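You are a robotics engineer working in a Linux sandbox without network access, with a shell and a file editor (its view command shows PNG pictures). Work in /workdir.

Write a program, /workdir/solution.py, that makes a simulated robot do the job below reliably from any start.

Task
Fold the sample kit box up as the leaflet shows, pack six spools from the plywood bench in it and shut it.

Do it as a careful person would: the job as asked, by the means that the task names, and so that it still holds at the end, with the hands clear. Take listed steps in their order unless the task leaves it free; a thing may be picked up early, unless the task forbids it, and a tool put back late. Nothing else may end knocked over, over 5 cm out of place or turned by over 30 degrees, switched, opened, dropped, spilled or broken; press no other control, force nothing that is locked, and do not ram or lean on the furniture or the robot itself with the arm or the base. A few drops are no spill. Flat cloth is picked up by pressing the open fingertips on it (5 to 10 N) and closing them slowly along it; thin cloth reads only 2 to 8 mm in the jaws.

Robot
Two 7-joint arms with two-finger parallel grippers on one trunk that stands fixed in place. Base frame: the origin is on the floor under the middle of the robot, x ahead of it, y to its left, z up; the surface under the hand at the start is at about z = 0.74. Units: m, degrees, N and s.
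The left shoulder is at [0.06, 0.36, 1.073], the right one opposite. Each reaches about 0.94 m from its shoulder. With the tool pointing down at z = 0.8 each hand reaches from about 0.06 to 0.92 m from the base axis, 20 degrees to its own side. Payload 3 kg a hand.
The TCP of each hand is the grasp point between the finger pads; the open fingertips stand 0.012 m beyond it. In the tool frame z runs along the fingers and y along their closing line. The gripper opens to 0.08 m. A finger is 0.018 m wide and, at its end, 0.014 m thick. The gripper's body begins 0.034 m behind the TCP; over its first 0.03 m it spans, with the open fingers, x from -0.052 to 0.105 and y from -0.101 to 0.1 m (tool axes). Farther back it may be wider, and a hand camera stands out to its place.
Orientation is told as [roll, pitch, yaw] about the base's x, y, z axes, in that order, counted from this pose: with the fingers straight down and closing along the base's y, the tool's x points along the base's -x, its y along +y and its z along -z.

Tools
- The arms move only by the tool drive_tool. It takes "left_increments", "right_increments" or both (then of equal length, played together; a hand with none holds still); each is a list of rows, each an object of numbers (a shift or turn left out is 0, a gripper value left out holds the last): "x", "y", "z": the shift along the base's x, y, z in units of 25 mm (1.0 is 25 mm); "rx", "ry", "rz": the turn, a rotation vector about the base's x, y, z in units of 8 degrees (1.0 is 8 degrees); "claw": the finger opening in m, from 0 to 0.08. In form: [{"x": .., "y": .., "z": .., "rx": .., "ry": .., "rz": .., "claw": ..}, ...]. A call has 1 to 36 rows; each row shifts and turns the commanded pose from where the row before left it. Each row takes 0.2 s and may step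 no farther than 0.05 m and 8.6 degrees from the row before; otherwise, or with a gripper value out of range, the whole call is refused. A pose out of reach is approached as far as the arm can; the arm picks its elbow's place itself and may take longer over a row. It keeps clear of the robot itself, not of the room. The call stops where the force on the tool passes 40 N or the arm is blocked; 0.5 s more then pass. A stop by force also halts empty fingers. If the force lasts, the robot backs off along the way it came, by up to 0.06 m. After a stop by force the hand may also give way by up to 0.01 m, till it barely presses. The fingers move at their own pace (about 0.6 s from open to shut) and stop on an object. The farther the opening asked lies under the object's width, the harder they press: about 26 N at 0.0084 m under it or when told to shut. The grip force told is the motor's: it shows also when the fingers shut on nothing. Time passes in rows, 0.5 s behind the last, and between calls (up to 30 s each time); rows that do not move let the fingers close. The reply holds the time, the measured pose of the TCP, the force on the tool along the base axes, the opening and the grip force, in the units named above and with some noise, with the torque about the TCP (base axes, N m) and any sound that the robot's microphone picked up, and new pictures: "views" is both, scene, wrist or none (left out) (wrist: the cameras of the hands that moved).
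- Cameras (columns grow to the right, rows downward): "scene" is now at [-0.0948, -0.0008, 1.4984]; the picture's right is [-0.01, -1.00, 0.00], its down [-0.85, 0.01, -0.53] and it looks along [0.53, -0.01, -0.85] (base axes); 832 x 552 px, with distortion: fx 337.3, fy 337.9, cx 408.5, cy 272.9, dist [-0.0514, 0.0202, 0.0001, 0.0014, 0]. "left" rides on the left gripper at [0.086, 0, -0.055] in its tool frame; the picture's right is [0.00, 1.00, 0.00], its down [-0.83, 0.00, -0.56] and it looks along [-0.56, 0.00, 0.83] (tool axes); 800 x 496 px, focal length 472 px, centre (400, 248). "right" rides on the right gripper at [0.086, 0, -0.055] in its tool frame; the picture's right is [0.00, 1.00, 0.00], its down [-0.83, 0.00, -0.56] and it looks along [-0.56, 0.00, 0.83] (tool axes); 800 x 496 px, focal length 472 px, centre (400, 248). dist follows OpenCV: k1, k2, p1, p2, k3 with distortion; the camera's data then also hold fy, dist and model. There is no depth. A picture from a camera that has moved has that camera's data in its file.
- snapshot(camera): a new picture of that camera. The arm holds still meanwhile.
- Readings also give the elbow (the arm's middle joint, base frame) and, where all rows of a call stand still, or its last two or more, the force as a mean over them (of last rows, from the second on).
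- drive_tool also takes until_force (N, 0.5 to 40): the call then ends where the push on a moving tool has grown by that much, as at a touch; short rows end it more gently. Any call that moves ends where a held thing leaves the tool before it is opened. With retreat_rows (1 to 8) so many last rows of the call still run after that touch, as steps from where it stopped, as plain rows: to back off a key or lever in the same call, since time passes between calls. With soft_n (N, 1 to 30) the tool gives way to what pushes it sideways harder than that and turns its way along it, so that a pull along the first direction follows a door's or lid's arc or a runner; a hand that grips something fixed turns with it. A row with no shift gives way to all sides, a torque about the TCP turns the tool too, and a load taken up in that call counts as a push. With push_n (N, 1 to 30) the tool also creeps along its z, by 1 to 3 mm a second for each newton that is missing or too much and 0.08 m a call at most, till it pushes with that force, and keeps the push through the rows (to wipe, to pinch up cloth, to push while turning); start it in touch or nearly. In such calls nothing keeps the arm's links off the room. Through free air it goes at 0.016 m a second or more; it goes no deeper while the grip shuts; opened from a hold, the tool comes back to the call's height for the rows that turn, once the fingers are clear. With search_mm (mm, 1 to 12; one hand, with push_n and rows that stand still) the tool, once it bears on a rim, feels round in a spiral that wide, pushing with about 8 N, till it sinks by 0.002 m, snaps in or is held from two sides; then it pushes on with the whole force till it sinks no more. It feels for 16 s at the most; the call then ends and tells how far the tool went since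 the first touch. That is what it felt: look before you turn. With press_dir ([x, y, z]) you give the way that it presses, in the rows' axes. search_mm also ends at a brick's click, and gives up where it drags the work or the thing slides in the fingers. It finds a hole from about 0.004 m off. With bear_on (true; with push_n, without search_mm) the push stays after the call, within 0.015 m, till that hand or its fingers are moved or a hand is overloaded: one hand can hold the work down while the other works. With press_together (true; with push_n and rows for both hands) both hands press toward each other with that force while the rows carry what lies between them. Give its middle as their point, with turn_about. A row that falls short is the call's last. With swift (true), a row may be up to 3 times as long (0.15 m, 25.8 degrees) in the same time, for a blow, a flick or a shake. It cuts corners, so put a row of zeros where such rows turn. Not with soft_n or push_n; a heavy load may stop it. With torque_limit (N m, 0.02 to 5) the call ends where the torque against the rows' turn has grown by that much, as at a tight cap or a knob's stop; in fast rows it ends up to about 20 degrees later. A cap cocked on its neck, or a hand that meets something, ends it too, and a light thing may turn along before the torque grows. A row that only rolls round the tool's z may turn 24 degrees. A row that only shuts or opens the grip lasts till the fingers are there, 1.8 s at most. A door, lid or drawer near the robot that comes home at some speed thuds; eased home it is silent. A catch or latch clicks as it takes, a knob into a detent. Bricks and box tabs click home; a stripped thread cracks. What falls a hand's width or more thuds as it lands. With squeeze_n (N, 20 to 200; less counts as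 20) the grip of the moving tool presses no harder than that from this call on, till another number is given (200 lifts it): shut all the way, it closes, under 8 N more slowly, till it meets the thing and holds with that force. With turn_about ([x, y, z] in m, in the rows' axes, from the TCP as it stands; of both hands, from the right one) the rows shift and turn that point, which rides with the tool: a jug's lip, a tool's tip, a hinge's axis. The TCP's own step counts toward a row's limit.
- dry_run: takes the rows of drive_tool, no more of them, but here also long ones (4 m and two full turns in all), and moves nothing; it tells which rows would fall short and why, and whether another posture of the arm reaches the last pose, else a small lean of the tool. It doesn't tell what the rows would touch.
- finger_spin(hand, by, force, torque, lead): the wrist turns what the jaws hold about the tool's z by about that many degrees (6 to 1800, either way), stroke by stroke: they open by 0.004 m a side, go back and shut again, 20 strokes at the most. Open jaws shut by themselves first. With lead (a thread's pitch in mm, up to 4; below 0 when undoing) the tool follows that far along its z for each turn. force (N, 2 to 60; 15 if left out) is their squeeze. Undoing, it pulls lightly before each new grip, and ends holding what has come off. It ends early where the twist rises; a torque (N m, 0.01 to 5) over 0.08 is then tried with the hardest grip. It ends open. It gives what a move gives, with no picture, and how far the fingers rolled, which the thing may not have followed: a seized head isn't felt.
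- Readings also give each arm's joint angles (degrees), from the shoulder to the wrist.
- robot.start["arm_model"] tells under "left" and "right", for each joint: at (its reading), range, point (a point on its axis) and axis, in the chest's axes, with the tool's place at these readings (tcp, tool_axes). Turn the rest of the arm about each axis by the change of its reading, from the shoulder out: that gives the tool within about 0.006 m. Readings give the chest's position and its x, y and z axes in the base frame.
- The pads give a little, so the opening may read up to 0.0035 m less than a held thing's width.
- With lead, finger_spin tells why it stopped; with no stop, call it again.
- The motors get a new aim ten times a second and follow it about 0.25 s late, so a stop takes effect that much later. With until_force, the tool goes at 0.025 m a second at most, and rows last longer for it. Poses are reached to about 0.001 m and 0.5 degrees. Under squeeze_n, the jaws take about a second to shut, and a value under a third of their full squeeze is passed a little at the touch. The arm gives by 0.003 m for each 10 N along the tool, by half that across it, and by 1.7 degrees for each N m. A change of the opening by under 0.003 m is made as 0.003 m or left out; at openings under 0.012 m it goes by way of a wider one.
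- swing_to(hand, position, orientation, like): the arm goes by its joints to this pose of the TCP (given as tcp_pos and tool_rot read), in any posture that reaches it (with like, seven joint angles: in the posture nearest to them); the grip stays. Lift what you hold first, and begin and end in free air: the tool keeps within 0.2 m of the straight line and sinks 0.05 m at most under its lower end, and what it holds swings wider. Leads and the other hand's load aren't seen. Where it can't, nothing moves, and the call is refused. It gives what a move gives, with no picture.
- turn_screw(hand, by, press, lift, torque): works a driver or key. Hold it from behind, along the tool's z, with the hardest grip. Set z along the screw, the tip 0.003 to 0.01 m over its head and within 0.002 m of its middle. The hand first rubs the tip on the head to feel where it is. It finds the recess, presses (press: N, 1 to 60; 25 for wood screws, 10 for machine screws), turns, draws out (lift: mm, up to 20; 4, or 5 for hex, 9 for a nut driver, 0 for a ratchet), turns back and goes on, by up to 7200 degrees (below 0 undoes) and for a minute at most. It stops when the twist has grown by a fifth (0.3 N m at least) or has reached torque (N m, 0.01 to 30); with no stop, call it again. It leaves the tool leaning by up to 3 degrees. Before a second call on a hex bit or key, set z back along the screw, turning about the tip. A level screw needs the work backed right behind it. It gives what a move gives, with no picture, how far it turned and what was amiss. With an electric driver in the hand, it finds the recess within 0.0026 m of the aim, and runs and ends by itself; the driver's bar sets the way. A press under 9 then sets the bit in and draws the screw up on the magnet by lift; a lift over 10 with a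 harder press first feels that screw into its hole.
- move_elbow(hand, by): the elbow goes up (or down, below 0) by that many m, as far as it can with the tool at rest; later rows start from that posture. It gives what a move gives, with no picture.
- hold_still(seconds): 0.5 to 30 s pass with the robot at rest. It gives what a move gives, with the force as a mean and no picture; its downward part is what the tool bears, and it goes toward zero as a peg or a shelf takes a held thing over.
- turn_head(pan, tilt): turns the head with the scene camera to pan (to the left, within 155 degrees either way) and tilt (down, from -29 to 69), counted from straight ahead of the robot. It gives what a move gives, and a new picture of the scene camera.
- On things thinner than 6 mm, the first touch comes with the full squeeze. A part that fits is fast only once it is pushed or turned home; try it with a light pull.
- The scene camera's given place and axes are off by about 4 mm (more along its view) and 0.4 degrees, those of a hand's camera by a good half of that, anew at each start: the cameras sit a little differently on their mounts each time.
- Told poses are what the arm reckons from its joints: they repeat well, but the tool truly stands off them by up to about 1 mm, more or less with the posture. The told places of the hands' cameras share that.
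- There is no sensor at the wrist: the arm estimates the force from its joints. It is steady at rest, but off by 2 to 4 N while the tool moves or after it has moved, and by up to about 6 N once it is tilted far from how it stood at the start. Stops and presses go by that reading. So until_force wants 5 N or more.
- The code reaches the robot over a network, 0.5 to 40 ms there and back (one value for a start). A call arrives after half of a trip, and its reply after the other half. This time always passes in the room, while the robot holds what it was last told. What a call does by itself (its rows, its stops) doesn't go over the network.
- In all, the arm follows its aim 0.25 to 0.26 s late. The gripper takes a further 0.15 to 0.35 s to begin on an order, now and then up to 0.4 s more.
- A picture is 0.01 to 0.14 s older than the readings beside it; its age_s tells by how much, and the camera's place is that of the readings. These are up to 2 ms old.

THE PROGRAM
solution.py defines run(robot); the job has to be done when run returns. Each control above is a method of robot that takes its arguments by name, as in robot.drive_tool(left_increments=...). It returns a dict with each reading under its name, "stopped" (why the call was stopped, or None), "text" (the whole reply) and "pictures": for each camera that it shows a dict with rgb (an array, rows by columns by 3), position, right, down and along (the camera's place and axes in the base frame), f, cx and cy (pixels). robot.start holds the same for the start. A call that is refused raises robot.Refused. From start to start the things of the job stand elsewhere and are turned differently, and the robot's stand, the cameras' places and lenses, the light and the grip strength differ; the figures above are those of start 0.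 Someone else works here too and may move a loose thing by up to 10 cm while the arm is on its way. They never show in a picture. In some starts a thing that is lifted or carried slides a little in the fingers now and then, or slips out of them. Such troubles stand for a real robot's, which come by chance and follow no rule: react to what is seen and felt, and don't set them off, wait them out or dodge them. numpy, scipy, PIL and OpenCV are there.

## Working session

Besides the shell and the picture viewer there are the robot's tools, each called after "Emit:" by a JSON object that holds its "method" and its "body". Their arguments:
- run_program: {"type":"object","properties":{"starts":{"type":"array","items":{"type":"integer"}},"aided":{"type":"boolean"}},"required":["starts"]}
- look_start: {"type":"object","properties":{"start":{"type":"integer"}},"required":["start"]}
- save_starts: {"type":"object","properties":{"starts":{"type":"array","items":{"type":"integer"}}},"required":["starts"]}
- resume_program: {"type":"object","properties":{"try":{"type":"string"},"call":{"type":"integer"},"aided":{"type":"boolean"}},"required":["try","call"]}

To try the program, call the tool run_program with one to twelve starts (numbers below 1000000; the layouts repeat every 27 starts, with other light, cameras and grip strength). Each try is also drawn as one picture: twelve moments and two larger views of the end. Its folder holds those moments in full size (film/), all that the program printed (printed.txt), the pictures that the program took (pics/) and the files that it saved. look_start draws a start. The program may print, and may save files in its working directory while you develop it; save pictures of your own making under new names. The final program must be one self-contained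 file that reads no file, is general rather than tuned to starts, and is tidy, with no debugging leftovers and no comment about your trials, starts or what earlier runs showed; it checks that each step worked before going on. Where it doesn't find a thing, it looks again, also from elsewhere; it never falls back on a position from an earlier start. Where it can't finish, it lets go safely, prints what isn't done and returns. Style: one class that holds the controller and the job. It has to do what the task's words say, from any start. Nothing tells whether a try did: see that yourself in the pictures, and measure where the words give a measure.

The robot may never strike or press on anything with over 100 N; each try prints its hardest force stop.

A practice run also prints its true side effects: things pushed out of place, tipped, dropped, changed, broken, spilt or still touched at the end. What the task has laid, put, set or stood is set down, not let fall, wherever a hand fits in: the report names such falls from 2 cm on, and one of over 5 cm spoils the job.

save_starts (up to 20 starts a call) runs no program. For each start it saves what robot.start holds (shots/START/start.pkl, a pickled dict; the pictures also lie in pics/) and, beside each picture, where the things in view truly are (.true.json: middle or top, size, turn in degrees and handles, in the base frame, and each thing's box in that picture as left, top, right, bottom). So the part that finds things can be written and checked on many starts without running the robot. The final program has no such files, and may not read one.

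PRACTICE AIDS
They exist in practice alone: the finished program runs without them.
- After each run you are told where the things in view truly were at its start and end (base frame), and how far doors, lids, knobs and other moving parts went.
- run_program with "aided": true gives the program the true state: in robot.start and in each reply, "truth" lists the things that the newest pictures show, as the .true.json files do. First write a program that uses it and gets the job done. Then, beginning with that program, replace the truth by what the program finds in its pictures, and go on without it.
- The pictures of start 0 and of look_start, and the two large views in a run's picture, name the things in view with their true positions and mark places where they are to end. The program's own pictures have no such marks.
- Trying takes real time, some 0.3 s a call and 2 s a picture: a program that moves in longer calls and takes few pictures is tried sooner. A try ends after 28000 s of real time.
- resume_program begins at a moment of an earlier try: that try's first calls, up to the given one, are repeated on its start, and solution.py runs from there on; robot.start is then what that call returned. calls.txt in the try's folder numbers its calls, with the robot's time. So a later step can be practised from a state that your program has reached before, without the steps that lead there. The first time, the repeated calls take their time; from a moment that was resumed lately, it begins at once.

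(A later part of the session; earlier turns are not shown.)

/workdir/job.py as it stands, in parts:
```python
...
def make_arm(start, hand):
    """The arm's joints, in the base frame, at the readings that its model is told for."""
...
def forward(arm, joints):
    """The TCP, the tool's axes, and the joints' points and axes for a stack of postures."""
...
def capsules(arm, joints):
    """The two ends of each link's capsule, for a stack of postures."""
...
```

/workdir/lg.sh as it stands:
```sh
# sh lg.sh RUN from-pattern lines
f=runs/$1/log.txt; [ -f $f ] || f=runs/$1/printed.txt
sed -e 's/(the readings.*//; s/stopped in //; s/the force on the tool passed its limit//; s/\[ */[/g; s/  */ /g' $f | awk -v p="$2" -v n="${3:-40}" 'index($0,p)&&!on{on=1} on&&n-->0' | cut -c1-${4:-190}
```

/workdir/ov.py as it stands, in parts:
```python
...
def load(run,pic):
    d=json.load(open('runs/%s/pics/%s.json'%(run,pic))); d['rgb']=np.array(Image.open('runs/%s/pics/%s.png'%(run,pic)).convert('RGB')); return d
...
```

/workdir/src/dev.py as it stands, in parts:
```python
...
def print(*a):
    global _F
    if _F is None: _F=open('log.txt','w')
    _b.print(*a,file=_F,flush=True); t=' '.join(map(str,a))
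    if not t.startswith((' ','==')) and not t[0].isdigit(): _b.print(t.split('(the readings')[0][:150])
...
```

Emit:
{"method": "run_program", "body": {"starts": [0,2,3,6,11,12], "aided": true}}

```text
start 0: the program ran to its end; ended at 263 s after 152 calls; force stops 2, the hardest at 40 N; side effects: none; picture: runs/048_start0/film.png
truly, at the start (base frame, m): sample kit box middle [0.395, -0.022, 0.741], turned -84.0 degrees; spool middle [0.489, 0.175, 0.752], turned -54.0 degrees; sample kit box inside top [0.397, -0.022, 0.743], turned -84.0 degrees; spool middle [0.514, -0.206, 0.752], turned 40.0 degrees; spool middle [0.347, -0.218, 0.752], turned -11.0 degrees; spool middle [0.319, 0.225, 0.752], turned -96.0 degrees; spool middle [0.241, 0.185, 0.752], turned -72.0 degrees; spool middle [0.353, -0.297, 0.752], turned 38.0 degrees; sample kit box left lid wing middle [0.568, 0.102, 0.741], turned to 0.0 degrees (shut 90.0, open 0.0); sample kit box left back ear middle [0.476, 0.102, 0.741], turned to 0.0 degrees (shut 90.0, open 0.0); sample kit box right lid wing middle [0.589, -0.109, 0.741], turned to 0.0 degrees (shut 90.0, open 0.0); sample kit box right back ear middle [0.499, -0.128, 0.741], turned to 0.0 degrees (shut 90.0, open 0.0); sample kit box left side middle [0.383, 0.093, 0.741], turned to 0.0 degrees (shut 90.0, open 0.0); sample kit box lid middle [0.576, -0.004, 0.741], turned to 0.0 degrees (shut 90.0, open 0.0); sample kit box back wall middle [0.488, -0.013, 0.741], turned to -0.0 degrees (shut 90.0, open 0.0); sample kit box right side middle [0.407, -0.137, 0.741], turned to 0.0 degrees (shut 90.0, open 0.0)
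truly, at the end (base frame, m): sample kit box middle [0.397, -0.022, 0.742], turned -84.0 degrees; spool middle [0.489, 0.175, 0.752], turned -54.0 degrees; sample kit box inside top [0.399, -0.022, 0.743], turned -84.0 degrees; spool middle [0.514, -0.206, 0.752], turned 40.0 degrees; spool middle [0.347, -0.218, 0.752], turned -11.0 degrees; spool middle [0.319, 0.225, 0.752], turned -96.0 degrees; spool middle [0.241, 0.185, 0.752], turned -72.0 degrees; spool middle [0.353, -0.297, 0.752], turned 38.0 degrees; sample kit box right side middle [0.407, -0.118, 0.763], turned to 85.7 degrees (shut 90.0, open 0.0); sample kit box left back ear middle [0.46, 0.055, 0.764], turned to 85.9 degrees (shut 90.0, open 0.0); sample kit box left side middle [0.388, 0.072, 0.763], turned to 87.0 degrees (shut 90.0, open 0.0); sample kit box right back ear middle [0.474, -0.086, 0.765], turned to 85.9 degrees (shut 90.0, open 0.0); sample kit box left lid wing middle [0.57, 0.101, 0.742], turned to 0.5 degrees (shut 90.0, open 0.0); sample kit box right front ear middle [0.334, -0.098, 0.765], turned to 86.1 degrees (shut 90.0, open 0.0); sample kit box right lid wing middle [0.591, -0.109, 0.742], turned to 0.4 degrees (shut 90.0, open 0.0); sample kit box left front ear middle [0.321, 0.038, 0.764], turned to 86.2 degrees (shut 90.0, open 0.0)
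truly, parts that move: sample kit box left lid wing turns from 90 (shut) to 0 (open) degrees: 0 at the start, 0 to 0.5 on the way, 0.5 at the end; sample kit box left back ear turns from 90 (shut) to 0 (open) degrees: 0 at the start, -39.2 to 149 on the way, 85.9 at the end; sample kit box right lid wing turns from 90 (shut) to 0 (open) degrees: 0 at the start, 0 to 0.4 on the way, 0.4 at the end; sample kit box right back ear turns from 90 (shut) to 0 (open) degrees: 0 at the start, -30.8 to 148.7 on the way, 85.9 at the end; sample kit box left side turns from 90 (shut) to 0 (open) degrees: 0 at the start, 0 to 149.1 on the way, 87 at the end; sample kit box lid turns from 90 (shut) to 0 (open) degrees: 0 at the start, -0.1 to 0.7 on the way, 0.1 at the end; sample kit box back wall turns from 90 (shut) to 0 (open) degrees: -0 at the start, -0.9 to 0.1 on the way, -0.1 at the end; sample kit box right side turns from 90 (shut) to 0 (open) degrees: 0 at the start, 0 to 147.2 on the way, 85.7 at the end
rolling the front in: stopped (left hand): the arm was blocked; the commanded pose is now the measured one
While looking: stopped (left hand): the arm was blocked (forearm on something outside); the commanded pose is now the measured one
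While looking: stopped (left hand): the arm was blocked; the commanded pose is now the measured one
While looking: stopped (left hand): the arm was blocked; the commanded pose is now the measured one
rolling the front in: stopped (left hand): the arm was blocked (forearm on something outside); the commanded pose is now the measured one
While looking: stopped (left hand): the arm was blocked; the commanded pose is now the measured one
rolling the front in: stopped (left hand): the arm was blocked (forearm on something outside); the commanded pose is now the measured one
While backing off: stopped in row 1 (left hand): the arm was blocked (forearm on something outside); the commanded pose is now the measured one
While looking: stopped (left hand): the arm was blocked (forearm on something outside); the commanded pose is now the measured one
rolling the front in: stopped (left hand): the arm was blocked (forearm on something outside); the commanded pose is now the measured one
While looking: stopped (left hand): the arm was blocked (forearm on something outside); the commanded pose is now the measured one
Not done: rolling the front in, and all that follows it.
end call 152 t263 cpu26

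start 2: the program ran to its end; ended at 410 s after 225 calls; force stops 0; side effects: none; picture: runs/048_start2/film.png
truly, at the start (base frame, m): sample kit box middle [0.486, -0.128, 0.741], turned -74.0 degrees; spool middle [0.405, 0.046, 0.752], turned -55.0 degrees; sample kit box inside top [0.488, -0.128, 0.743], turned -74.0 degrees; spool middle [0.599, -0.39, 0.752], turned 5.0 degrees; spool middle [0.465, -0.332, 0.752], turned 2.0 degrees; spool middle [0.395, -0.403, 0.752], turned -10.0 degrees; spool middle [0.484, 0.163, 0.752], turned -40.0 degrees; spool middle [0.57, 0.106, 0.752], turned -58.0 degrees; sample kit box right front ear middle [0.427, -0.266, 0.741], turned to -0.0 degrees (shut 90.0, open 0.0); sample kit box right side middle [0.519, -0.239, 0.741], turned to 0.0 degrees (shut 90.0, open 0.0); sample kit box right back ear middle [0.608, -0.213, 0.741], turned to 0.0 degrees (shut 90.0, open 0.0); sample kit box front wall middle [0.397, -0.155, 0.741], turned to -0.0 degrees (shut 90.0, open 0.0); sample kit box left back ear middle [0.543, 0.008, 0.741], turned to 0.0 degrees (shut 90.0, open 0.0); sample kit box wall top middle [0.373, -0.161, 0.741], turned to -0.0 degrees (shut 90.0, open 0.0); sample kit box left side middle [0.454, -0.017, 0.741], turned to 0.0 degrees (shut 90.0, open 0.0); sample kit box inner wall middle [0.35, -0.168, 0.741], turned to -0.0 degrees (shut 90.0, open 0.0)
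truly, at the end (base frame, m): sample kit box middle [0.494, -0.126, 0.741], turned -73.0 degrees; spool middle [0.405, 0.046, 0.752], turned -55.0 degrees; sample kit box inside top [0.496, -0.125, 0.743], turned -73.0 degrees; spool middle [0.599, -0.39, 0.752], turned 5.0 degrees; spool middle [0.465, -0.332, 0.752], turned 2.0 degrees; spool middle [0.395, -0.403, 0.752], turned -10.0 degrees; spool middle [0.484, 0.163, 0.752], turned -40.0 degrees; spool middle [0.57, 0.106, 0.752], turned -58.0 degrees; sample kit box left side middle [0.467, -0.036, 0.763], turned to 89.6 degrees (shut 90.0, open 0.0); sample kit box right side middle [0.521, -0.216, 0.763], turned to 88.9 degrees (shut 90.0, open 0.0); sample kit box left back ear middle [0.542, -0.039, 0.763], turned to 84.7 degrees (shut 90.0, open 0.0); sample kit box right front ear middle [0.448, -0.21, 0.763], turned to 89.5 degrees (shut 90.0, open 0.0); sample kit box left lid wing middle [0.64, 0.028, 0.742], turned to 0.3 degrees (shut 90.0, open 0.0); sample kit box wall top middle [0.429, -0.145, 0.785], turned to 84.7 degrees (shut 90.0, open 0.0); sample kit box right back ear middle [0.581, -0.173, 0.763], turned to 85.9 degrees (shut 90.0, open 0.0); sample kit box inner wall middle [0.432, -0.144, 0.764], turned to 94.3 degrees (shut 90.0, open 0.0)
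truly, parts that move: sample kit box right front ear turns from 90 (shut) to 0 (open) degrees: -0 at the start, -27.9 to 149.6 on the way, 89.5 at the end; sample kit box right side turns from 90 (shut) to 0 (open) degrees: 0 at the start, 0 to 146.6 on the way, 88.9 at the end; sample kit box right back ear turns from 90 (shut) to 0 (open) degrees: 0 at the start, -27.9 to 149.5 on the way, 85.9 at the end; sample kit box front wall turns from 90 (shut) to 0 (open) degrees: -0 at the start, -0 to 90.9 on the way, 89.3 at the end; sample kit box left back ear turns from 90 (shut) to 0 (open) degrees: 0 at the start, -13 to 150.2 on the way, 84.7 at the end; sample kit box wall top turns from 90 (shut) to 0 (open) degrees: -0 at the start, -0 to 97.8 on the way, 84.7 at the end; sample kit box left side turns from 90 (shut) to 0 (open) degrees: 0 at the start, 0 to 146.5 on the way, 89.6 at the end; sample kit box inner wall turns from 90 (shut) to 0 (open) degrees: -0 at the start, -0 to 108.9 on the way, 94.3 at the end
rolling the front in: the inner wall's tabs did not click home
rolling the front in: the inner wall's tabs did not click home
rolling the front in: the inner wall's tabs did not click home
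Not done: rolling the front in, and all that follows it.
end call 225 t410 cpu32

start 3: the program ran to its end; ended at 737 s after 408 calls; force stops 3, the hardest at 40 N; side effects: none; picture: runs/048_start3/film.png
truly, at the start (base frame, m): sample kit box middle [0.493, 0.03, 0.741], turned -88.0 degrees; spool middle [0.438, 0.31, 0.752], turned -47.0 degrees; sample kit box inside top [0.495, 0.03, 0.743], turned -88.0 degrees; spool middle [0.433, -0.166, 0.752], turned 22.0 degrees; spool middle [0.597, -0.162, 0.752], turned 8.0 degrees; spool middle [0.33, 0.235, 0.752], turned -87.0 degrees; spool middle [0.337, -0.141, 0.752], turned -29.0 degrees; spool middle [0.519, 0.374, 0.752], turned -91.0 degrees; sample kit box right side middle [0.496, -0.086, 0.741], turned to 0.0 degrees (shut 90.0, open 0.0); sample kit box right back ear middle [0.589, -0.083, 0.741], turned to 0.0 degrees (shut 90.0, open 0.0); sample kit box right front ear middle [0.401, -0.088, 0.741], turned to -0.0 degrees (shut 90.0, open 0.0); sample kit box right lid wing middle [0.68, -0.071, 0.741], turned to 0.0 degrees (shut 90.0, open 0.0); sample kit box back wall middle [0.587, 0.032, 0.741], turned to -0.0 degrees (shut 90.0, open 0.0); sample kit box front wall middle [0.4, 0.027, 0.741], turned to -0.0 degrees (shut 90.0, open 0.0); sample kit box wall top middle [0.375, 0.026, 0.741], turned to -0.0 degrees (shut 90.0, open 0.0); sample kit box lid middle [0.674, 0.034, 0.741], turned to 0.0 degrees (shut 90.0, open 0.0)
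truly, at the end (base frame, m): sample kit box middle [0.445, 0.021, 0.741], turned -77.0 degrees; sample kit box inside top [0.446, 0.022, 0.743], turned -77.0 degrees; sample kit box right side middle [0.467, -0.07, 0.763], turned to 89.5 degrees (shut 90.0, open 0.0); sample kit box right lid wing middle [0.47, -0.065, 0.766], turned to 87.5 degrees (shut 90.0, open 0.0); sample kit box left lid wing middle [0.428, 0.11, 0.765], turned to 89.3 degrees (shut 90.0, open 0.0); sample kit box left side middle [0.423, 0.113, 0.763], turned to 89.5 degrees (shut 90.0, open 0.0); sample kit box left back ear middle [0.495, 0.105, 0.763], turned to 89.4 degrees (shut 90.0, open 0.0); sample kit box wall top middle [0.378, 0.005, 0.785], turned to 84.6 degrees (shut 90.0, open 0.0); sample kit box lid middle [0.451, 0.023, 0.782], turned to 94.6 degrees (shut 90.0, open 0.0); sample kit box back wall middle [0.515, 0.038, 0.763], turned to 87.7 degrees (shut 90.0, open 0.0); sample kit box inner wall middle [0.382, 0.006, 0.764], turned to 94.4 degrees (shut 90.0, open 0.0); sample kit box lid flap middle [0.386, 0.007, 0.762], turned to 85.1 degrees (shut 90.0, open 0.0); sample kit box front wall middle [0.375, 0.004, 0.763], turned to 89.3 degrees (shut 90.0, open 0.0)
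truly, parts that move: sample kit box right side turns from 90 (shut) to 0 (open) degrees: 0 at the start, 0 to 146.3 on the way, 89.5 at the end; sample kit box right back ear turns from 90 (shut) to 0 (open) degrees: 0 at the start, -12.8 to 148.5 on the way, 85.8 at the end; sample kit box right front ear turns from 90 (shut) to 0 (open) degrees: -0 at the start, -27.9 to 149.5 on the way, 89.5 at the end; sample kit box right lid wing turns from 90 (shut) to 0 (open) degrees: 0 at the start, 0 to 147.3 on the way, 87.5 at the end; sample kit box back wall turns from 90 (shut) to 0 (open) degrees: -0 at the start, -1 to 90.6 on the way, 87.7 at the end; sample kit box front wall turns from 90 (shut) to 0 (open) degrees: -0 at the start, -0 to 91 on the way, 89.3 at the end; sample kit box wall top turns from 90 (shut) to 0 (open) degrees: -0 at the start, -0 to 94.8 on the way, 84.6 at the end; sample kit box lid turns from 90 (shut) to 0 (open) degrees: 0 at the start, -0.2 to 94.6 on the way, 94.6 at the end
rolling the front in: the inner wall's tabs did not click home
The box is folded, packed and shut.
end call 408 t737 cpu55

start 6: the program ran to its end; ended at 422 s after 220 calls; force stops 2, the hardest at 40 N; side effects: none; picture: runs/048_start6/film.png
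truly, at the start (base frame, m): sample kit box middle [0.375, 0.012, 0.741], turned -75.0 degrees; spool middle [0.268, 0.187, 0.752], turned -70.0 degrees; sample kit box inside top [0.376, 0.012, 0.743], turned -75.0 degrees; spool middle [0.361, 0.208, 0.752], turned -94.0 degrees; spool middle [0.519, -0.243, 0.752], turned 64.0 degrees; spool middle [0.441, -0.331, 0.752], turned 44.0 degrees; spool middle [0.443, 0.193, 0.752], turned -44.0 degrees; spool middle [0.265, -0.224, 0.752], turned -49.0 degrees; sample kit box left lid wing middle [0.525, 0.161, 0.741], turned to 0.0 degrees (shut 90.0, open 0.0); sample kit box lid flap middle [0.631, 0.08, 0.741], turned to 0.0 degrees (shut 90.0, open 0.0); sample kit box right back ear middle [0.494, -0.076, 0.741], turned to 0.0 degrees (shut 90.0, open 0.0); sample kit box lid middle [0.55, 0.058, 0.741], turned to 0.0 degrees (shut 90.0, open 0.0); sample kit box right lid wing middle [0.58, -0.043, 0.741], turned to 0.0 degrees (shut 90.0, open 0.0); box leaflet middle [0.789, -0.03, 0.873], turned -90.0 degrees; sample kit box left back ear middle [0.435, 0.147, 0.741], turned to 0.0 degrees (shut 90.0, open 0.0); sample kit box right side middle [0.405, -0.1, 0.741], turned to 0.0 degrees (shut 90.0, open 0.0)
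truly, at the end (base frame, m): sample kit box middle [0.379, 0.022, 0.741], turned -74.0 degrees; spool middle [0.268, 0.187, 0.752], turned -70.0 degrees; sample kit box inside top [0.381, 0.022, 0.743], turned -74.0 degrees; spool middle [0.361, 0.208, 0.752], turned -94.0 degrees; spool middle [0.519, -0.243, 0.752], turned 64.0 degrees; spool middle [0.441, -0.331, 0.752], turned 44.0 degrees; spool middle [0.443, 0.193, 0.752], turned -44.0 degrees; spool middle [0.265, -0.224, 0.752], turned -49.0 degrees; sample kit box left lid wing middle [0.527, 0.174, 0.742], turned to 0.4 degrees (shut 90.0, open 0.0); sample kit box left back ear middle [0.427, 0.109, 0.763], turned to 84.5 degrees (shut 90.0, open 0.0); sample kit box right side middle [0.405, -0.069, 0.763], turned to 89.0 degrees (shut 90.0, open 0.0); sample kit box left side middle [0.353, 0.112, 0.763], turned to 89.0 degrees (shut 90.0, open 0.0); sample kit box right back ear middle [0.466, -0.026, 0.763], turned to 85.5 degrees (shut 90.0, open 0.0); sample kit box lid middle [0.553, 0.072, 0.742], turned to -0.2 degrees (shut 90.0, open 0.0); sample kit box back wall middle [0.469, 0.048, 0.742], turned to 0.1 degrees (shut 90.0, open 0.0); sample kit box right lid wing middle [0.585, -0.029, 0.742], turned to 0.4 degrees (shut 90.0, open 0.0)
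truly, parts that move: sample kit box left lid wing turns from 90 (shut) to 0 (open) degrees: 0 at the start, 0 to 0.5 on the way, 0.4 at the end; sample kit box lid flap turns from 90 (shut) to 0 (open) degrees: 0 at the start, 0 to 0.1 on the way, 0.1 at the end; sample kit box right back ear turns from 90 (shut) to 0 (open) degrees: 0 at the start, -27.9 to 148.5 on the way, 85.5 at the end; sample kit box lid turns from 90 (shut) to 0 (open) degrees: 0 at the start, -0.5 to 0.7 on the way, -0.2 at the end; sample kit box right lid wing turns from 90 (shut) to 0 (open) degrees: 0 at the start, 0 to 0.5 on the way, 0.4 at the end; sample kit box left back ear turns from 90 (shut) to 0 (open) degrees: 0 at the start, -33.3 to 148.9 on the way, 84.5 at the end; sample kit box right side turns from 90 (shut) to 0 (open) degrees: 0 at the start, 0 to 146.5 on the way, 89 at the end; sample kit box left side turns from 90 (shut) to 0 (open) degrees: 0 at the start, 0 to 147.8 on the way, 89 at the end
rolling the front in: the inner wall's tabs did not click home
raising the back wall: stopped in row 7 (left hand): the arm was blocked; the commanded pose is now the measured one
raising the back wall: stopped in row 7 (left hand): the arm was blocked (forearm on something outside); the commanded pose is now the measured one
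While backing off: stopped in row 2 (left hand): the arm was blocked; the commanded pose is now the measured one
raising the back wall: stopped in row 7 (left hand): the arm was blocked; the commanded pose is now the measured one
raising the back wall: stopped in row 7 (left hand): the arm was blocked; the commanded pose is now the measured one
Not done: raising the back wall, and all that follows it.
end call 220 t422 cpu32

start 11: the program ran to its end; ended at 84 s after 70 calls; force stops 0; side effects: none; picture: runs/048_start11/film.png
truly, at the start (base frame, m): sample kit box middle [0.38, -0.089, 0.741], turned -79.0 degrees; spool middle [0.323, -0.329, 0.752], turned -16.0 degrees; sample kit box inside top [0.381, -0.088, 0.743], turned -79.0 degrees; spool middle [0.505, 0.114, 0.752], turned -91.0 degrees; spool middle [0.409, 0.124, 0.752], turned -16.0 degrees; spool middle [0.415, -0.452, 0.752], turned 4.0 degrees; spool middle [0.282, 0.12, 0.752], turned -99.0 degrees; spool middle [0.479, -0.369, 0.752], turned 42.0 degrees; sample kit box left back ear middle [0.448, 0.042, 0.741], turned to 0.0 degrees (shut 90.0, open 0.0); sample kit box left lid wing middle [0.54, 0.05, 0.741], turned to 0.0 degrees (shut 90.0, open 0.0); sample kit box back wall middle [0.471, -0.071, 0.741], turned to -0.0 degrees (shut 90.0, open 0.0); sample kit box lid middle [0.557, -0.054, 0.741], turned to 0.0 degrees (shut 90.0, open 0.0); sample kit box left side middle [0.357, 0.025, 0.741], turned to 0.0 degrees (shut 90.0, open 0.0); sample kit box lid flap middle [0.639, -0.038, 0.741], turned to 0.0 degrees (shut 90.0, open 0.0); sample kit box right side middle [0.402, -0.202, 0.741], turned to 0.0 degrees (shut 90.0, open 0.0); sample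 kit box right front ear middle [0.308, -0.22, 0.741], turned to -0.0 degrees (shut 90.0, open 0.0)
truly, at the end (base frame, m): sample kit box middle [0.38, -0.089, 0.742], turned -79.0 degrees; spool middle [0.323, -0.329, 0.752], turned -16.0 degrees; sample kit box inside top [0.382, -0.089, 0.743], turned -79.0 degrees; spool middle [0.505, 0.114, 0.752], turned -91.0 degrees; spool middle [0.409, 0.124, 0.752], turned -16.0 degrees; spool middle [0.415, -0.452, 0.752], turned 4.0 degrees; spool middle [0.282, 0.12, 0.752], turned -99.0 degrees; spool middle [0.479, -0.369, 0.752], turned 42.0 degrees; sample kit box left back ear middle [0.451, 0.027, 0.763], turned to -13.5 degrees (shut 90.0, open 0.0); sample kit box left lid wing middle [0.541, 0.05, 0.742], turned to -0.0 degrees (shut 90.0, open 0.0); sample kit box right side middle [0.403, -0.203, 0.742], turned to 0.1 degrees (shut 90.0, open 0.0); sample kit box right back ear middle [0.493, -0.185, 0.742], turned to 0.1 degrees (shut 90.0, open 0.0); sample kit box left side middle [0.362, 0.004, 0.763], turned to 87.2 degrees (shut 90.0, open 0.0); sample kit box right front ear middle [0.309, -0.221, 0.742], turned to 0.0 degrees (shut 90.0, open 0.0); sample kit box right lid wing middle [0.581, -0.158, 0.742], turned to -0.0 degrees (shut 90.0, open 0.0); sample kit box back wall middle [0.472, -0.071, 0.742], turned to 0.0 degrees (shut 90.0, open 0.0)
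truly, parts that move: sample kit box left back ear turns from 90 (shut) to 0 (open) degrees: 0 at the start, -13.5 to 0 on the way, -13.5 at the end; sample kit box left lid wing turns from 90 (shut) to 0 (open) degrees: 0 at the start, 0 to 0 on the way, -0 at the end; sample kit box back wall turns from 90 (shut) to 0 (open) degrees: -0 at the start, -0 to 0.1 on the way, 0 at the end; sample kit box lid turns from 90 (shut) to 0 (open) degrees: 0 at the start, -0.1 to 0 on the way, -0 at the end; sample kit box left side turns from 90 (shut) to 0 (open) degrees: 0 at the start, 0 to 146.9 on the way, 87.2 at the end; sample kit box lid flap turns from 90 (shut) to 0 (open) degrees: 0 at the start, 0 to 0 on the way, -0 at the end; sample kit box right side turns from 90 (shut) to 0 (open) degrees: 0 at the start, 0 to 0.1 on the way, 0.1 at the end; sample kit box right front ear turns from 90 (shut) to 0 (open) degrees: -0 at the start, -0 to -0 on the way, 0 at the end
While looking: stopped (left hand): the arm was blocked (forearm on something outside); the commanded pose is now the measured one
While looking: stopped (left hand): the arm was blocked (forearm on something outside); the commanded pose is now the measured one
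folding the right side: stopped (left hand): the arm was blocked (forearm on something outside); the commanded pose is now the measured one
folding the right side: stopped (left hand): the arm was blocked (forearm on something outside); the commanded pose is now the measured one
folding the right side: stopped (left hand): the arm was blocked (forearm on something outside); the commanded pose is now the measured one
folding the right side: stopped (left hand): the arm was blocked (forearm on something outside); the commanded pose is now the measured one
Not done: folding the right side, and all that follows it.
end call 70 t84 cpu15

start 12: the program ran to its end; ended at 439 s after 238 calls; force stops 2, the hardest at 40 N; side effects: none; picture: runs/048_start12/film.png
truly, at the start (base frame, m): sample kit box middle [0.428, -0.055, 0.741], turned -103.0 degrees; spool middle [0.351, -0.272, 0.752], turned -44.0 degrees; sample kit box inside top [0.429, -0.055, 0.743], turned -103.0 degrees; spool middle [0.476, 0.142, 0.752], turned -7.0 degrees; spool middle [0.315, 0.191, 0.752], turned -100.0 degrees; spool middle [0.385, 0.12, 0.752], turned -107.0 degrees; spool middle [0.544, -0.298, 0.752], turned 9.0 degrees; spool middle [0.496, -0.373, 0.752], turned 3.0 degrees; sample kit box left back ear middle [0.543, 0.038, 0.741], turned to 0.0 degrees (shut 90.0, open 0.0); sample kit box left side middle [0.453, 0.058, 0.741], turned to 0.0 degrees (shut 90.0, open 0.0); sample kit box left lid wing middle [0.63, 0.008, 0.741], turned to 0.0 degrees (shut 90.0, open 0.0); sample kit box left front ear middle [0.36, 0.079, 0.741], turned to -0.0 degrees (shut 90.0, open 0.0); sample kit box right back ear middle [0.493, -0.188, 0.741],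 turned to 0.0 degrees (shut 90.0, open 0.0); sample kit box right lid wing middle [0.584, -0.198, 0.741], turned to 0.0 degrees (shut 90.0, open 0.0); sample kit box back wall middle [0.519, -0.075, 0.741], turned to -0.0 degrees (shut 90.0, open 0.0); sample kit box lid middle [0.605, -0.094, 0.741], turned to 0.0 degrees (shut 90.0, open 0.0)
truly, at the end (base frame, m): sample kit box middle [0.444, -0.064, 0.742], turned -104.0 degrees; spool middle [0.351, -0.272, 0.752], turned -44.0 degrees; sample kit box inside top [0.445, -0.065, 0.743], turned -104.0 degrees; spool middle [0.476, 0.142, 0.752], turned -7.0 degrees; spool middle [0.315, 0.191, 0.752], turned -100.0 degrees; spool middle [0.385, 0.12, 0.752], turned -107.0 degrees; spool middle [0.544, -0.298, 0.752], turned 9.0 degrees; spool middle [0.496, -0.373, 0.752], turned 3.0 degrees; sample kit box left side middle [0.467, 0.027, 0.763], turned to 89.0 degrees (shut 90.0, open 0.0); sample kit box right side middle [0.42, -0.155, 0.763], turned to 91.7 degrees (shut 90.0, open 0.0); sample kit box right back ear middle [0.499, -0.15, 0.762], turned to 73.5 degrees (shut 90.0, open 0.0); sample kit box right lid wing middle [0.596, -0.212, 0.742], turned to 0.4 degrees (shut 90.0, open 0.0); sample kit box left back ear middle [0.528, -0.014, 0.763], turned to 86.3 degrees (shut 90.0, open 0.0); sample kit box wall top middle [0.377, -0.047, 0.785], turned to 86.0 degrees (shut 90.0, open 0.0); sample kit box inner wall middle [0.381, -0.048, 0.764], turned to 93.0 degrees (shut 90.0, open 0.0); sample kit box front wall middle [0.374, -0.046, 0.763], turned to 89.3 degrees (shut 90.0, open 0.0)
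truly, parts that move: sample kit box left back ear turns from 90 (shut) to 0 (open) degrees: 0 at the start, -27.9 to 149 on the way, 86.3 at the end; sample kit box left side turns from 90 (shut) to 0 (open) degrees: 0 at the start, 0 to 146.4 on the way, 89 at the end; sample kit box left lid wing turns from 90 (shut) to 0 (open) degrees: 0 at the start, 0 to 0.3 on the way, 0.3 at the end; sample kit box left front ear turns from 90 (shut) to 0 (open) degrees: -0 at the start, -27.9 to 149.3 on the way, 89.5 at the end; sample kit box right back ear turns from 90 (shut) to 0 (open) degrees: 0 at the start, -21 to 149.1 on the way, 73.5 at the end; sample kit box right lid wing turns from 90 (shut) to 0 (open) degrees: 0 at the start, 0 to 0.4 on the way, 0.4 at the end; sample kit box back wall turns from 90 (shut) to 0 (open) degrees: -0 at the start, -0.7 to 0.5 on the way, 0 at the end; sample kit box lid turns from 90 (shut) to 0 (open) degrees: 0 at the start, -0.1 to 0.6 on the way, -0.1 at the end
folding the right ears: stopped in row 4 (left hand): the arm was blocked (forearm on something outside); the commanded pose is now the measured one
rolling the front in: the inner wall's tabs did not click home
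rolling the front in: the inner wall's tabs did not click home
rolling the front in: the inner wall's tabs did not click home
Not done: rolling the front in, and all that follows it.
end call 238 t439 cpu30
```

```bash
cd /workdir; for s in 2 12 3 6; do echo S$s; sh lg.sh 048_start$s "== rolling" 75 200 | grep -v "fit@.* t0$" | awk '/o2[678]\.[0-9] *(heard.*)?$|o9\.|o1[0-9]\.[0-9]|heard|click|fit/' | head -22; done
```

```text
S2
 fit@136 ok*** 148/163 [492.5 -132.5 740.9 15.6] err[0.5 -0.5 -0.4] t0 FW=24(23)[10/10]
rolling the front in: the inner wall's tabs did not click home
 fit@151 ok** 1230/1306 [492.6 -135.9 740.9 15.3] err[0.6 0.1 0.3] t0 FW=51(?)[75/82] TOP=57(53)[90/92] IN=30(36)[182/196]
 fit@158 ok 437/488 [492.6 -136.2 740.9 15.2] err[0.6 -0.2 0.2] t0 !TOP=57(53) !IN=30(36)
161 t296 (l F[-2 1 19]) R[-61.9 -50.4 13. ] F[1 1 5] o27.7 
162 t298 (l F[-2 0 19]) R[-62.5 -50.3 13.2] F[-1 0 4] o18.0 
163 t300 (l F[-2 -1 19]) R[-64.9 -50.4 13.4] F[9 3 10] o15.1 
rolling the front in: the inner wall's tabs did not click home
 fit@174 ok* 1156/1234 [492.1 -132.1 740.9 15.6] err[0.1 -0.1 -0.4] t0 FW=51(?)[72/82] TOP=58(?)[89/90] IN=43(49)[122/137]
 fit@181 ok 406/459 [492.3 -132.4 740.9 15.5] err[0.3 -0.4 -0.5] t0 !TOP=58(53) !IN=43(49)
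184 t337 (l F[-2 0 21]) R[-62.6 -50.4 12. ] F[2 1 4] o28.4 
185 t339 (l F[-1 1 21]) R[-63. -50.5 12.5] F[-2 -2 4] o14.8 
186 t341 (l F[-1 1 21]) R[-66.5 -50.3 12.4] F[6 0 8] o9.4 
187 t344 (l F[0 0 20]) R[-66.5 -50. 8.3] F[-2 -1 23] o9.4 heard: click, click 
188 t346 (l F[-1 1 21]) R[-66.6 -50.6 70.7] F[-1 0 -2] o26.3 
 fit@199 ok*** 1114/1171 [493.3 -131. 740.9 16. ] err[0.3 0. -0. ] t0 FW=90(?)[153/156] TOP=30(85)[89/92] IN=92(94)[13/31]
 fit@206 ok 408/479 [493.9 -131. 740.9 15.9] err[0.9 -0. -0.1] t0 !TOP=30(85)
209 t379 (l F[0 2 20]) R[-62.8 -49.8 11.7] F[1 0 1] o27.7 
210 t382 (l F[1 1 20]) R[-64.8 -50. 11.5] F[-5 0 1] o9.4 
211 t384 (l F[0 0 20]) R[-65.6 -49.8 11.4] F[8 2 7] o9.4 
212 t386 (l F[1 -1 20]) R[-65.6 -49.4 8.1] F[-4 -2 24] o9.4 
213 t390 (l F[0 0 20]) R[-65.6 -49.3 3.6] F[-3 2 11] o9.4 
S12
135 t245 L[-181.4 50.6 0.3] F[-1 1 2] o9.6 R[50.8 -7.7 6.7] F[1 -2 4] o29.4 hardest press of base, trunk or arm so far: 149 N STOP row 19 (left hand): at 40 N 
 fit@147 ok*** 177/271 [437.5 -58.4 740.4 -13.1] err[0.5 -0.4 -0.1] t0 FW=20(21)[19/21]
152 t281 L[-64.3 50.3 13.3] F[4 2 12] o19.2 (r F[2 -4 25]) hardest press of base, trunk or arm so far: 149 N 
rolling the front in: the inner wall's tabs did not click home
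 fit@163 ok** 1246/1379 [436.9 -60.9 740.4 -13.5] err[0.9 0.1 -0.5] t0 FW=51(?)[71/80] TOP=54(?)[119/121] IN=37(40)[145/155]
174 t321 L[-62.6 49.6 12.3] F[-1 2 3] o18.2 (r F[1 -3 24]) hardest press of base, trunk or arm so far: 149 N 
175 t323 L[-66.5 49.9 12.4] F[5 -1 6] o11.5 (r F[1 -2 23]) hardest press of base, trunk or arm so far: 149 N 
176 t326 L[-67.2 49.4 7.5] F[0 2 19] o9.3 (r F[1 -2 24]) heard: click, click hardest press of base, trunk or arm so far: 149 N 
 fit@188 ok*** 1065/1192 [438.9 -63.5 740.4 -13.8] err[0.9 0.5 0.2] t0 FW=89(?)[171/183] TOP=65(87)[45/51] IN=42(92)[13/22]
 fit@195 ok 430/483 [438.3 -64.3 740.4 -13.7] err[0.3 -0.3 0.3] t0 !TOP=65(87) !IN=42(92)
199 t365 L[-65.8 50.1 11.6] F[-8 2 1] o9.3 (r F[1 -4 24]) hardest press of base, trunk or arm so far: 149 N 
200 t367 L[-66. 50.1 11.6] F[3 1 7] o9.3 (r F[1 -4 24]) hardest press of base, trunk or arm so far: 149 N 
201 t370 L[-65.8 50. 10.3] F[-1 1 26] o9.3 (r F[2 -3 23]) hardest press of base, trunk or arm so far: 149 N 
202 t374 L[-65.9 49.9 4.4] F[0 1 12] o9.3 (r F[1 -3 24]) hardest press of base, trunk or arm so far: 149 N 
rolling the front in: the inner wall's tabs did not click home
S3
 fit@140 ok*** 105/179 [501.5 33. 738.9 2.3] err[-0.5 1. 0.3] t0 FW=21(20)[12/12]
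143 t258 (l F[-1 0 31]) R[-60.9 -49.8 12.4] F[2 -1 2] o28.6 
145 t262 (l F[-2 0 31]) R[-64.7 -50. 12.5] F[7 -3 8] o17.2 
146 t264 (l F[-2 0 30]) R[-65.5 -50.9 73.7] F[-2 -1 -3] o26.5 
rolling the front in: the inner wall's tabs did not click home
 fit@155 ok** 1103/1191 [500.8 35.4 738.9 2.7] err[-0.2 0.4 -0.3] t0 FW=51(?)[65/77] TOP=50(50)[90/90] IN=49(51)[116/130]
164 t299 (l F[-6 3 27]) R[-63.6 -50.5 12. ] F[1 -2 -1] o28.3 
165 t301 (l F[-5 3 27]) R[-65.9 -50.6 12.7] F[-6 -5 1] o9.1 
166 t303 (l F[-5 2 27]) R[-66. -50.6 12.6] F[6 -4 8] o9.1 
167 t305 (l F[-4 2 26]) R[-66.4 -50.1 9. ] F[-1 -7 19] o9.4 heard: click, click 
168 t308 (l F[-5 2 27]) R[-66.8 -50.8 71.8] F[-1 -1 -2] o26.3 
 fit@178 ok*** 993/1037 [503.1 37.7 738.9 3.1] err[0.1 -0.3 0.1] t0 FW=89(89)[157/163] TOP=90(84)[4/4] IN=90(95)[1/2] !lbe=87(83)
 fit@183 ok 505/532 [503.9 37.4 738.9 3.1] err[0.9 -0.6 0.1] t0 !TOP=90(84) !IN=90(95) !lbe=87(83)
184 t333 L[156.2 165.1 73. ] F[1 -4 3] o0.0 R[-67.3 -10.1 19.5] F[-1 -2 -2] o9.4 
185 t335 R[-76.6 -10.4 20.8] F[0 -3 -4] o9.4 
187 t338 L[149.6 110. 76.4] F[0 -3 -1] o0.0 R[-67.5 -9.5 20.8] F[-2 -2 7] o10.7 
 fit@197 ok*** 959/1048 [503.4 37.4 738.9 2.9] err[-0.6 0.4 -0.1] t0 !TOP=90(84) BW=42(?)[48/56] LID=1(0)[10/21]
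 fit@203 ok 456/492 [504. 38. 738.9 3.1] err[-0. 1. 0.1] t0 !TOP=90(84) !IN=90(96)
207 t379 (l F[-3 5 26]) R[66.2 -74.9 97. ] F[0 -11 -3] o16.9 
208 t381 (l F[-3 5 26]) R[66. -74.1 97.2] F[1 -10 -1] o9.9 
 fit@218 ok*** 990/1115 [500.9 42.6 738.9 4.2] err[-0.1 -0.4 0.2] t0 BW=44(?)[48/57] LID=2(3)[22/37] lw=1(1)[128/134] rw=86(86)[109/123]
S6
125 t236 (l F[1 3 8]) R[-180.6 -49.4 1.7] F[-6 0 0] o9.5 STOP row 4 (right hand): at 40 N 
 fit@135 ok*** 165/196 [378.6 16. 739.3 15.2] err[-0.4 0. 0.2] t0 FW=20(20)[21/21]
138 t268 (l F[1 3 33]) R[-61.7 -50.4 12.7] F[1 1 7] o28.2 
139 t270 (l F[1 3 34]) R[-62.1 -50.5 12.6] F[-1 1 7] o19.7 
140 t272 (l F[0 3 34]) R[-64.3 -50.5 12.7] F[10 1 14] o16.3 
141 t274 (l F[0 6 36]) R[-65.7 -50.6 74.2] F[-1 1 1] o26.2 
rolling the front in: the inner wall's tabs did not click home
 fit@151 ok** 1273/1380 [377.8 19.6 739.3 15.4] err[-0.2 0.6 -0.6] t0 FW=51(?)[87/94] TOP=53(?)[90/91] IN=49(?)[158/175]
161 t311 (l F[-3 4 30]) R[-62.4 -49.6 11.5] F[1 0 3] o28.2 
162 t313 (l F[-2 4 30]) R[-64.6 -49.9 11.6] F[-7 2 3] o9.9 
163 t315 (l F[-3 4 30]) R[-65.6 -49.6 11.4] F[8 2 8] o9.2 
164 t318 (l F[-2 3 29]) R[-65.7 -49.7 9. ] F[-3 0 27] o9.2 heard: click, click 
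165 t320 (l F[-3 4 29]) R[-66.5 -49.8 70.7] F[-2 1 0] o26.2 
 fit@176 ok*** 1147/1189 [378.9 22.4 739.3 16. ] err[-0.1 0.4 -0. ] t0 FW=89(?)[157/161] TOP=85(?)[38/39] IN=91(?)[1/2]
179 t347 L[140.7 217.6 154.2] F[3 4 -3] o9.9 hardest press of base, trunk or arm so far: 36 N 
181 t352 L[160.4 204.4 247.3] F[3 1 -2] o9.9 R[18.8 -263.6 238.1] F[-1 2 0] o40.1 hardest press of base, trunk or arm so far: 36 N 
182 t355 swing_to L[156.1 214. 237.8] F[1 2 -1] o9.9 miss8 hardest press of base, trunk or arm so far: 36 N 
 fit@186 ok*** 1104/1160 [378.9 22.6 739.3 16. ] err[-0.1 0.6 -0. ] t0 BW=-0(0)[49/52] LID=0(-0)[20/21]
 fit@197 ok*** 1117/1159 [378.9 22.6 739.3 16. ] err[-0.1 0.6 -0. ] t0 BW=-1(0)[49/53] LID=1(-0)[21/21]
```

```bash
cd /workdir; python3 - <<'E'
import pickle
from job import *
np.set_printoptions(suppress=True,linewidth=220,precision=0)
for s in (0,6,11,12):
    L=pickle.load(open('runs/048_start%d/log.pkl'%s,'rb')); st=pickle.load(open(sorted(__import__('glob').glob('runs/048_start%d/state*'%s))[0],'rb'))['start']; arm=make_arm(st,'left')
    c=0
    for i,(n,name,k,d) in enumerate(L):
        if d.get('stopped') and 'blocked' in d['stopped'] and c<4:
            c+=1; q=np.array([d['left_joint angles']]); C=capsules(arm,q)[0]
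            prev=[x for x in L[:i] if 'left_joint angles' in x[3]][-1][3]['left_joint angles']
            print(s,n,name,'q',q[0],'from',np.array(prev),'like',np.array(k.get('like',[])),'elbow',np.array(d['left_elbow'])*1000,'wrist',forward(arm,q)[2][0,4],'tcp',np.array(d['left_tcp_pos'])*1000)
E
```

```text
0 121 swing_to q [100. -56. -78. 135. -43.  76.  14.] from [ 88. -46. -72. 146. -45.  56. -35.] like [114. -71. -82. 123. -44.  98.  64.] elbow [ 184.  592. 1267.] wrist [ 463.  322. 1205.] tcp [ 477.  229. 1001.]
0 123 swing_to q [100. -56. -78. 137. -44.  74.  14.] from [100. -56. -78. 137. -43.  74.  15.] like [100. -77. -75. 143. -68.  81. -20.] elbow [ 183.  594. 1264.] wrist [ 457.  321. 1193.] tcp [469. 227. 990.]
0 124 swing_to q [100. -56. -78. 137. -44.  74.  12.] from [100. -56. -78. 137. -44.  74.  14.] like [ 90. -48. -73. 146. -47.  58. -33.] elbow [ 182.  595. 1264.] wrist [ 454.  320. 1194.] tcp [468. 226. 990.]
0 125 swing_to q [ 99. -53. -78. 138. -42.  72.   9.] from [100. -56. -78. 137. -44.  74.  12.] like [100. -77. -75. 143. -68.  81. -20.] elbow [ 176.  586. 1279.] wrist [ 450.  318. 1194.] tcp [468. 226. 990.]
6 178 drive_tool q [-83.  41.  75. 154. 109.  34.  -3.] from [-113.   48.  107.  161.   93.   21.   24.] like [] elbow [ 168.  571. 1298.] wrist [ 378.  387. 1022.] tcp [475. 240. 882.]
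6 189 drive_tool q [-83.  45.  75. 154. 109.  30.  -4.] from [-113.   48.  107.  161.   93.   21.   24.] like [] elbow [ 167.  587. 1282.] wrist [ 381.  386. 1021.] tcp [473. 236. 881.]
6 190 drive_tool q [-83.  45.  75. 154. 110.  30.  -5.] from [-83.  45.  75. 154. 109.  30.  -4.] like [] elbow [ 167.  587. 1283.] wrist [ 381.  387. 1021.] tcp [475. 238. 881.]
6 200 drive_tool q [-83.  45.  75. 154. 109.  31.  -5.] from [-113.   48.  107.  161.   93.   21.   23.] like [] elbow [ 167.  586. 1283.] wrist [ 381.  386. 1021.] tcp [474. 237. 882.]
11 40 swing_to q [-68.  28.  95. 135. -29.  64. -15.] from [-60.   5.  86. 128.  -4.  70.  -9.] like [-77.  49. 103. 142. -51.  58. -18.] elbow [ 189.  461. 1356.] wrist [ 446.  223. 1178.] tcp [463. 173. 960.]
11 41 swing_to q [-70.  25.  96. 136. -26.  61. -17.] from [-68.  28.  95. 135. -29.  64. -15.] like [-81.  39. 106. 143. -41.  51. -25.] elbow [ 180.  448. 1363.] wrist [ 442.  221. 1178.] tcp [464. 173. 960.]
11 49 swing_to q [-84.  37. 107. 145. -37.  46. -28.] from [-83.  35. 108. 144. -36.  49. -28.] like [-84.  37. 107. 145. -37.  46. -29.] elbow [ 156.  522. 1340.] wrist [ 407.  267. 1178.] tcp [470. 161. 990.]
11 55 swing_to q [-85.  35. 108. 145. -36.  46. -29.] from [-83.  36. 107. 144. -38.  50. -27.] like [-84.  38. 106. 145. -39.  46. -28.] elbow [ 153.  512. 1347.] wrist [ 405.  262. 1179.] tcp [469. 160. 989.]
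12 96 drive_tool q [-60.  43.  84. 134. -43.  49. -50.] from [-83.  51. 104. 143. -45.  59. -50.] like [] elbow [ 240.  511. 1299.] wrist [ 474.  247. 1126.] tcp [515. 139. 934.]
```

```bash
cd /workdir; cat > solution.py <<'E'
def run(robot):
    for pan,tilt in ((50,10),(90,10),(90,45),(130,10),(-50,10),(-90,10),(-130,10),(0,0)):
        robot.turn_head(pan=pan,tilt=tilt)
E
sh lg.sh 048_start3 "== folding the flap" 20 200;  sh lg.sh 048_start3 "== shutting" 32 200; sh lg.sh 048_start3 "168 t308" 4 200
```

```text
== folding the flap (call 218, t399)
 fold_flap['right', 'left'] merits[25]
222 t411 L[149. 165. 117.] F[-1 -2 2] o80.1 R[-30.1 -11.9 84.5] F[0 -1 -2] o69.9 
 fit@225 ok 443/499 [501.4 42.3 738.9 4.1] err[0.4 -0.7 0.1] t0 !TOP=90(84) !IN=90(96)
226 t415 L[148.8 92.4 87.9] F[0 -3 2] o80.1 R[-29.7 -11.6 5.3] F[-5 -9 22] o70.2 
227 t419 L[78.6 85.7 150. ] F[-1 0 2] o2.6 (r F[-4 -8 22]) 
228 t423 R[104.4 64.2 249.3] F[-1 -3 -1] o0.0 
229 t424 R[103.9 63.9 204.9] F[-1 -1 -1] o0.0 
230 t427 (l F[-6 -5 2]) R[81.3 64.4 184. ] F[3 -2 2] o39.0 
231 t429 R[76.6 64.6 177.1] F[0 -3 4] o41.6 
232 t433 wait 
233 t435 R[55.2 63.9 232.3] F[0 -2 -2] o79.8 
234 t438 L[150. 174.5 149.6] F[0 -4 2] o79.8 
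235 t440 L[17.2 237.2 249. ] F[1 -4 2] o79.8 R[-18.9 -245.9 237. ] F[-1 0 -1] o79.8 
238 t445 L[17.6 250. 238.4] F[-2 -1 1] o79.8 R[-18.6 -249. 238. ] F[-2 -2 -3] o79.8 
 fit@241 ok*** 983/1066 [449.1 26.8 738.9 13.7] err[0.1 -0.2 -0.3] t0 BW=39(?)[49/58] LID=1(2)[12/17] FLAP=63(61)[48/65]
== folding a wing of the lid (call 241, t445)
 fold_wing['left', 0] merits[25]
244 t457 L[172.8 159.6 107.5] F[-1 -2 3] o0.0 R[-30.2 -11.6 84.9] F[-1 -1 -2] o69.7 
 fit@247 ok 523/564 [449.9 26.5 738.9 13.6] err[0.9 -0.5 -0.4] t0 !TOP=90(83) !IN=90(96)
== shutting the lid (call 378, t680)
 shut_lid['right'] merits[12]
381 t690 L[-76.2 85.5 103.8] F[-1 -2 2] o0.0 R[182.4 19.5 215.9] F[-1 -1 -2] o69.9 
 fit@384 ok 536/619 [445.1 22.6 738.9 13. ] err[0.1 -0.4 -0. ] t0 !TOP=90(83) !IN=90(96)
385 t693 L[-75.3 86.2 52.7] F[-1 0 31] o0.0 R[182. 19.7 125.9] F[-2 -1 -1] o69.9 
386 t700 (l F[-1 0 29]) R[-69.1 20. 89.6] F[-1 0 -1] o70.2 
387 t704 L[104.5 65.4 36.2] F[-1 -2 3] o0.0 
 fit@390 ok*** 166/204 [445.5 20.6 738.9 12.7] err[-0.5 -1.4 -0.3] t0 !TOP=90(85) !IN=90(94) BW=90(91)[27/34] LID=71(67)[1/12]
391 t706 L[87. 65.9 36.7] F[0 -3 2] o0.0 
392 t709 R[-45.3 19.9 81.2] F[-1 -2 -1] o48.1 
393 t711 L[85.5 66.1 36.9] F[5 -1 1] o0.0 R[-29.5 20.1 70.9] F[-4 -4 -1] o48.9 
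394 t713 R[-32.7 20.1 57.5] F[-4 -3 1] o49.4 
395 t714 L[86.8 65.3 37. ] F[-1 -3 1] o0.0 R[-40.1 19.4 57. ] F[-2 -1 -2] o48.1 
396 t715 R[-58.7 20.1 51.2] F[-1 -2 -1] o79.8 
397 t716 R[-57.8 20.3 43.8] F[-3 -2 2] o79.8 
398 t725 wait 
399 t726 L[104.8 149.3 69.4] F[0 -3 3] o0.0 
400 t728 R[-58. 19.5 109.6] F[-2 -2 -2] o79.8 
401 t730 L[76.6 230.6 243.2] F[0 -2 1] o0.0 R[-31.7 -246.9 238.1] F[-1 0 -2] o79.8 
402 t733 swing_to L[73.5 235.6 241. ] F[-1 0 1] o0.0 miss16 
405 t737 L[79.3 240.8 238. ] F[-2 0 0] o80.1 R[-30.1 -247. 238.3] F[-1 -1 -2] o79.8 
 fit@408 ok*** 765/828 [444.4 21.2 738.9 13.5] err[-0.6 0.2 0.5] t0 !TOP=90(85) !IN=90(94) BW=89(88)[160/169] LID=97(95)[53/54] FLAP=85(85)[0/0]
 spools 0
The box is folded, packed and shut.
end call 408 t737 cpu55
168 t308 (l F[-5 2 27]) R[-66.8 -50.8 71.8] F[-1 -1 -2] o26.3 
169 t312 (l F[-4 2 26]) R[-64.3 -44.8 49.4] F[-3 -2 20] o0.0 
170 t313 (l F[-4 2 26]) R[-64.8 -46. 89.6] F[-1 -1 -2] o0.0 
171 t314 L[52.6 6.7 89.6] F[-3 -2 0] o30.2 
```

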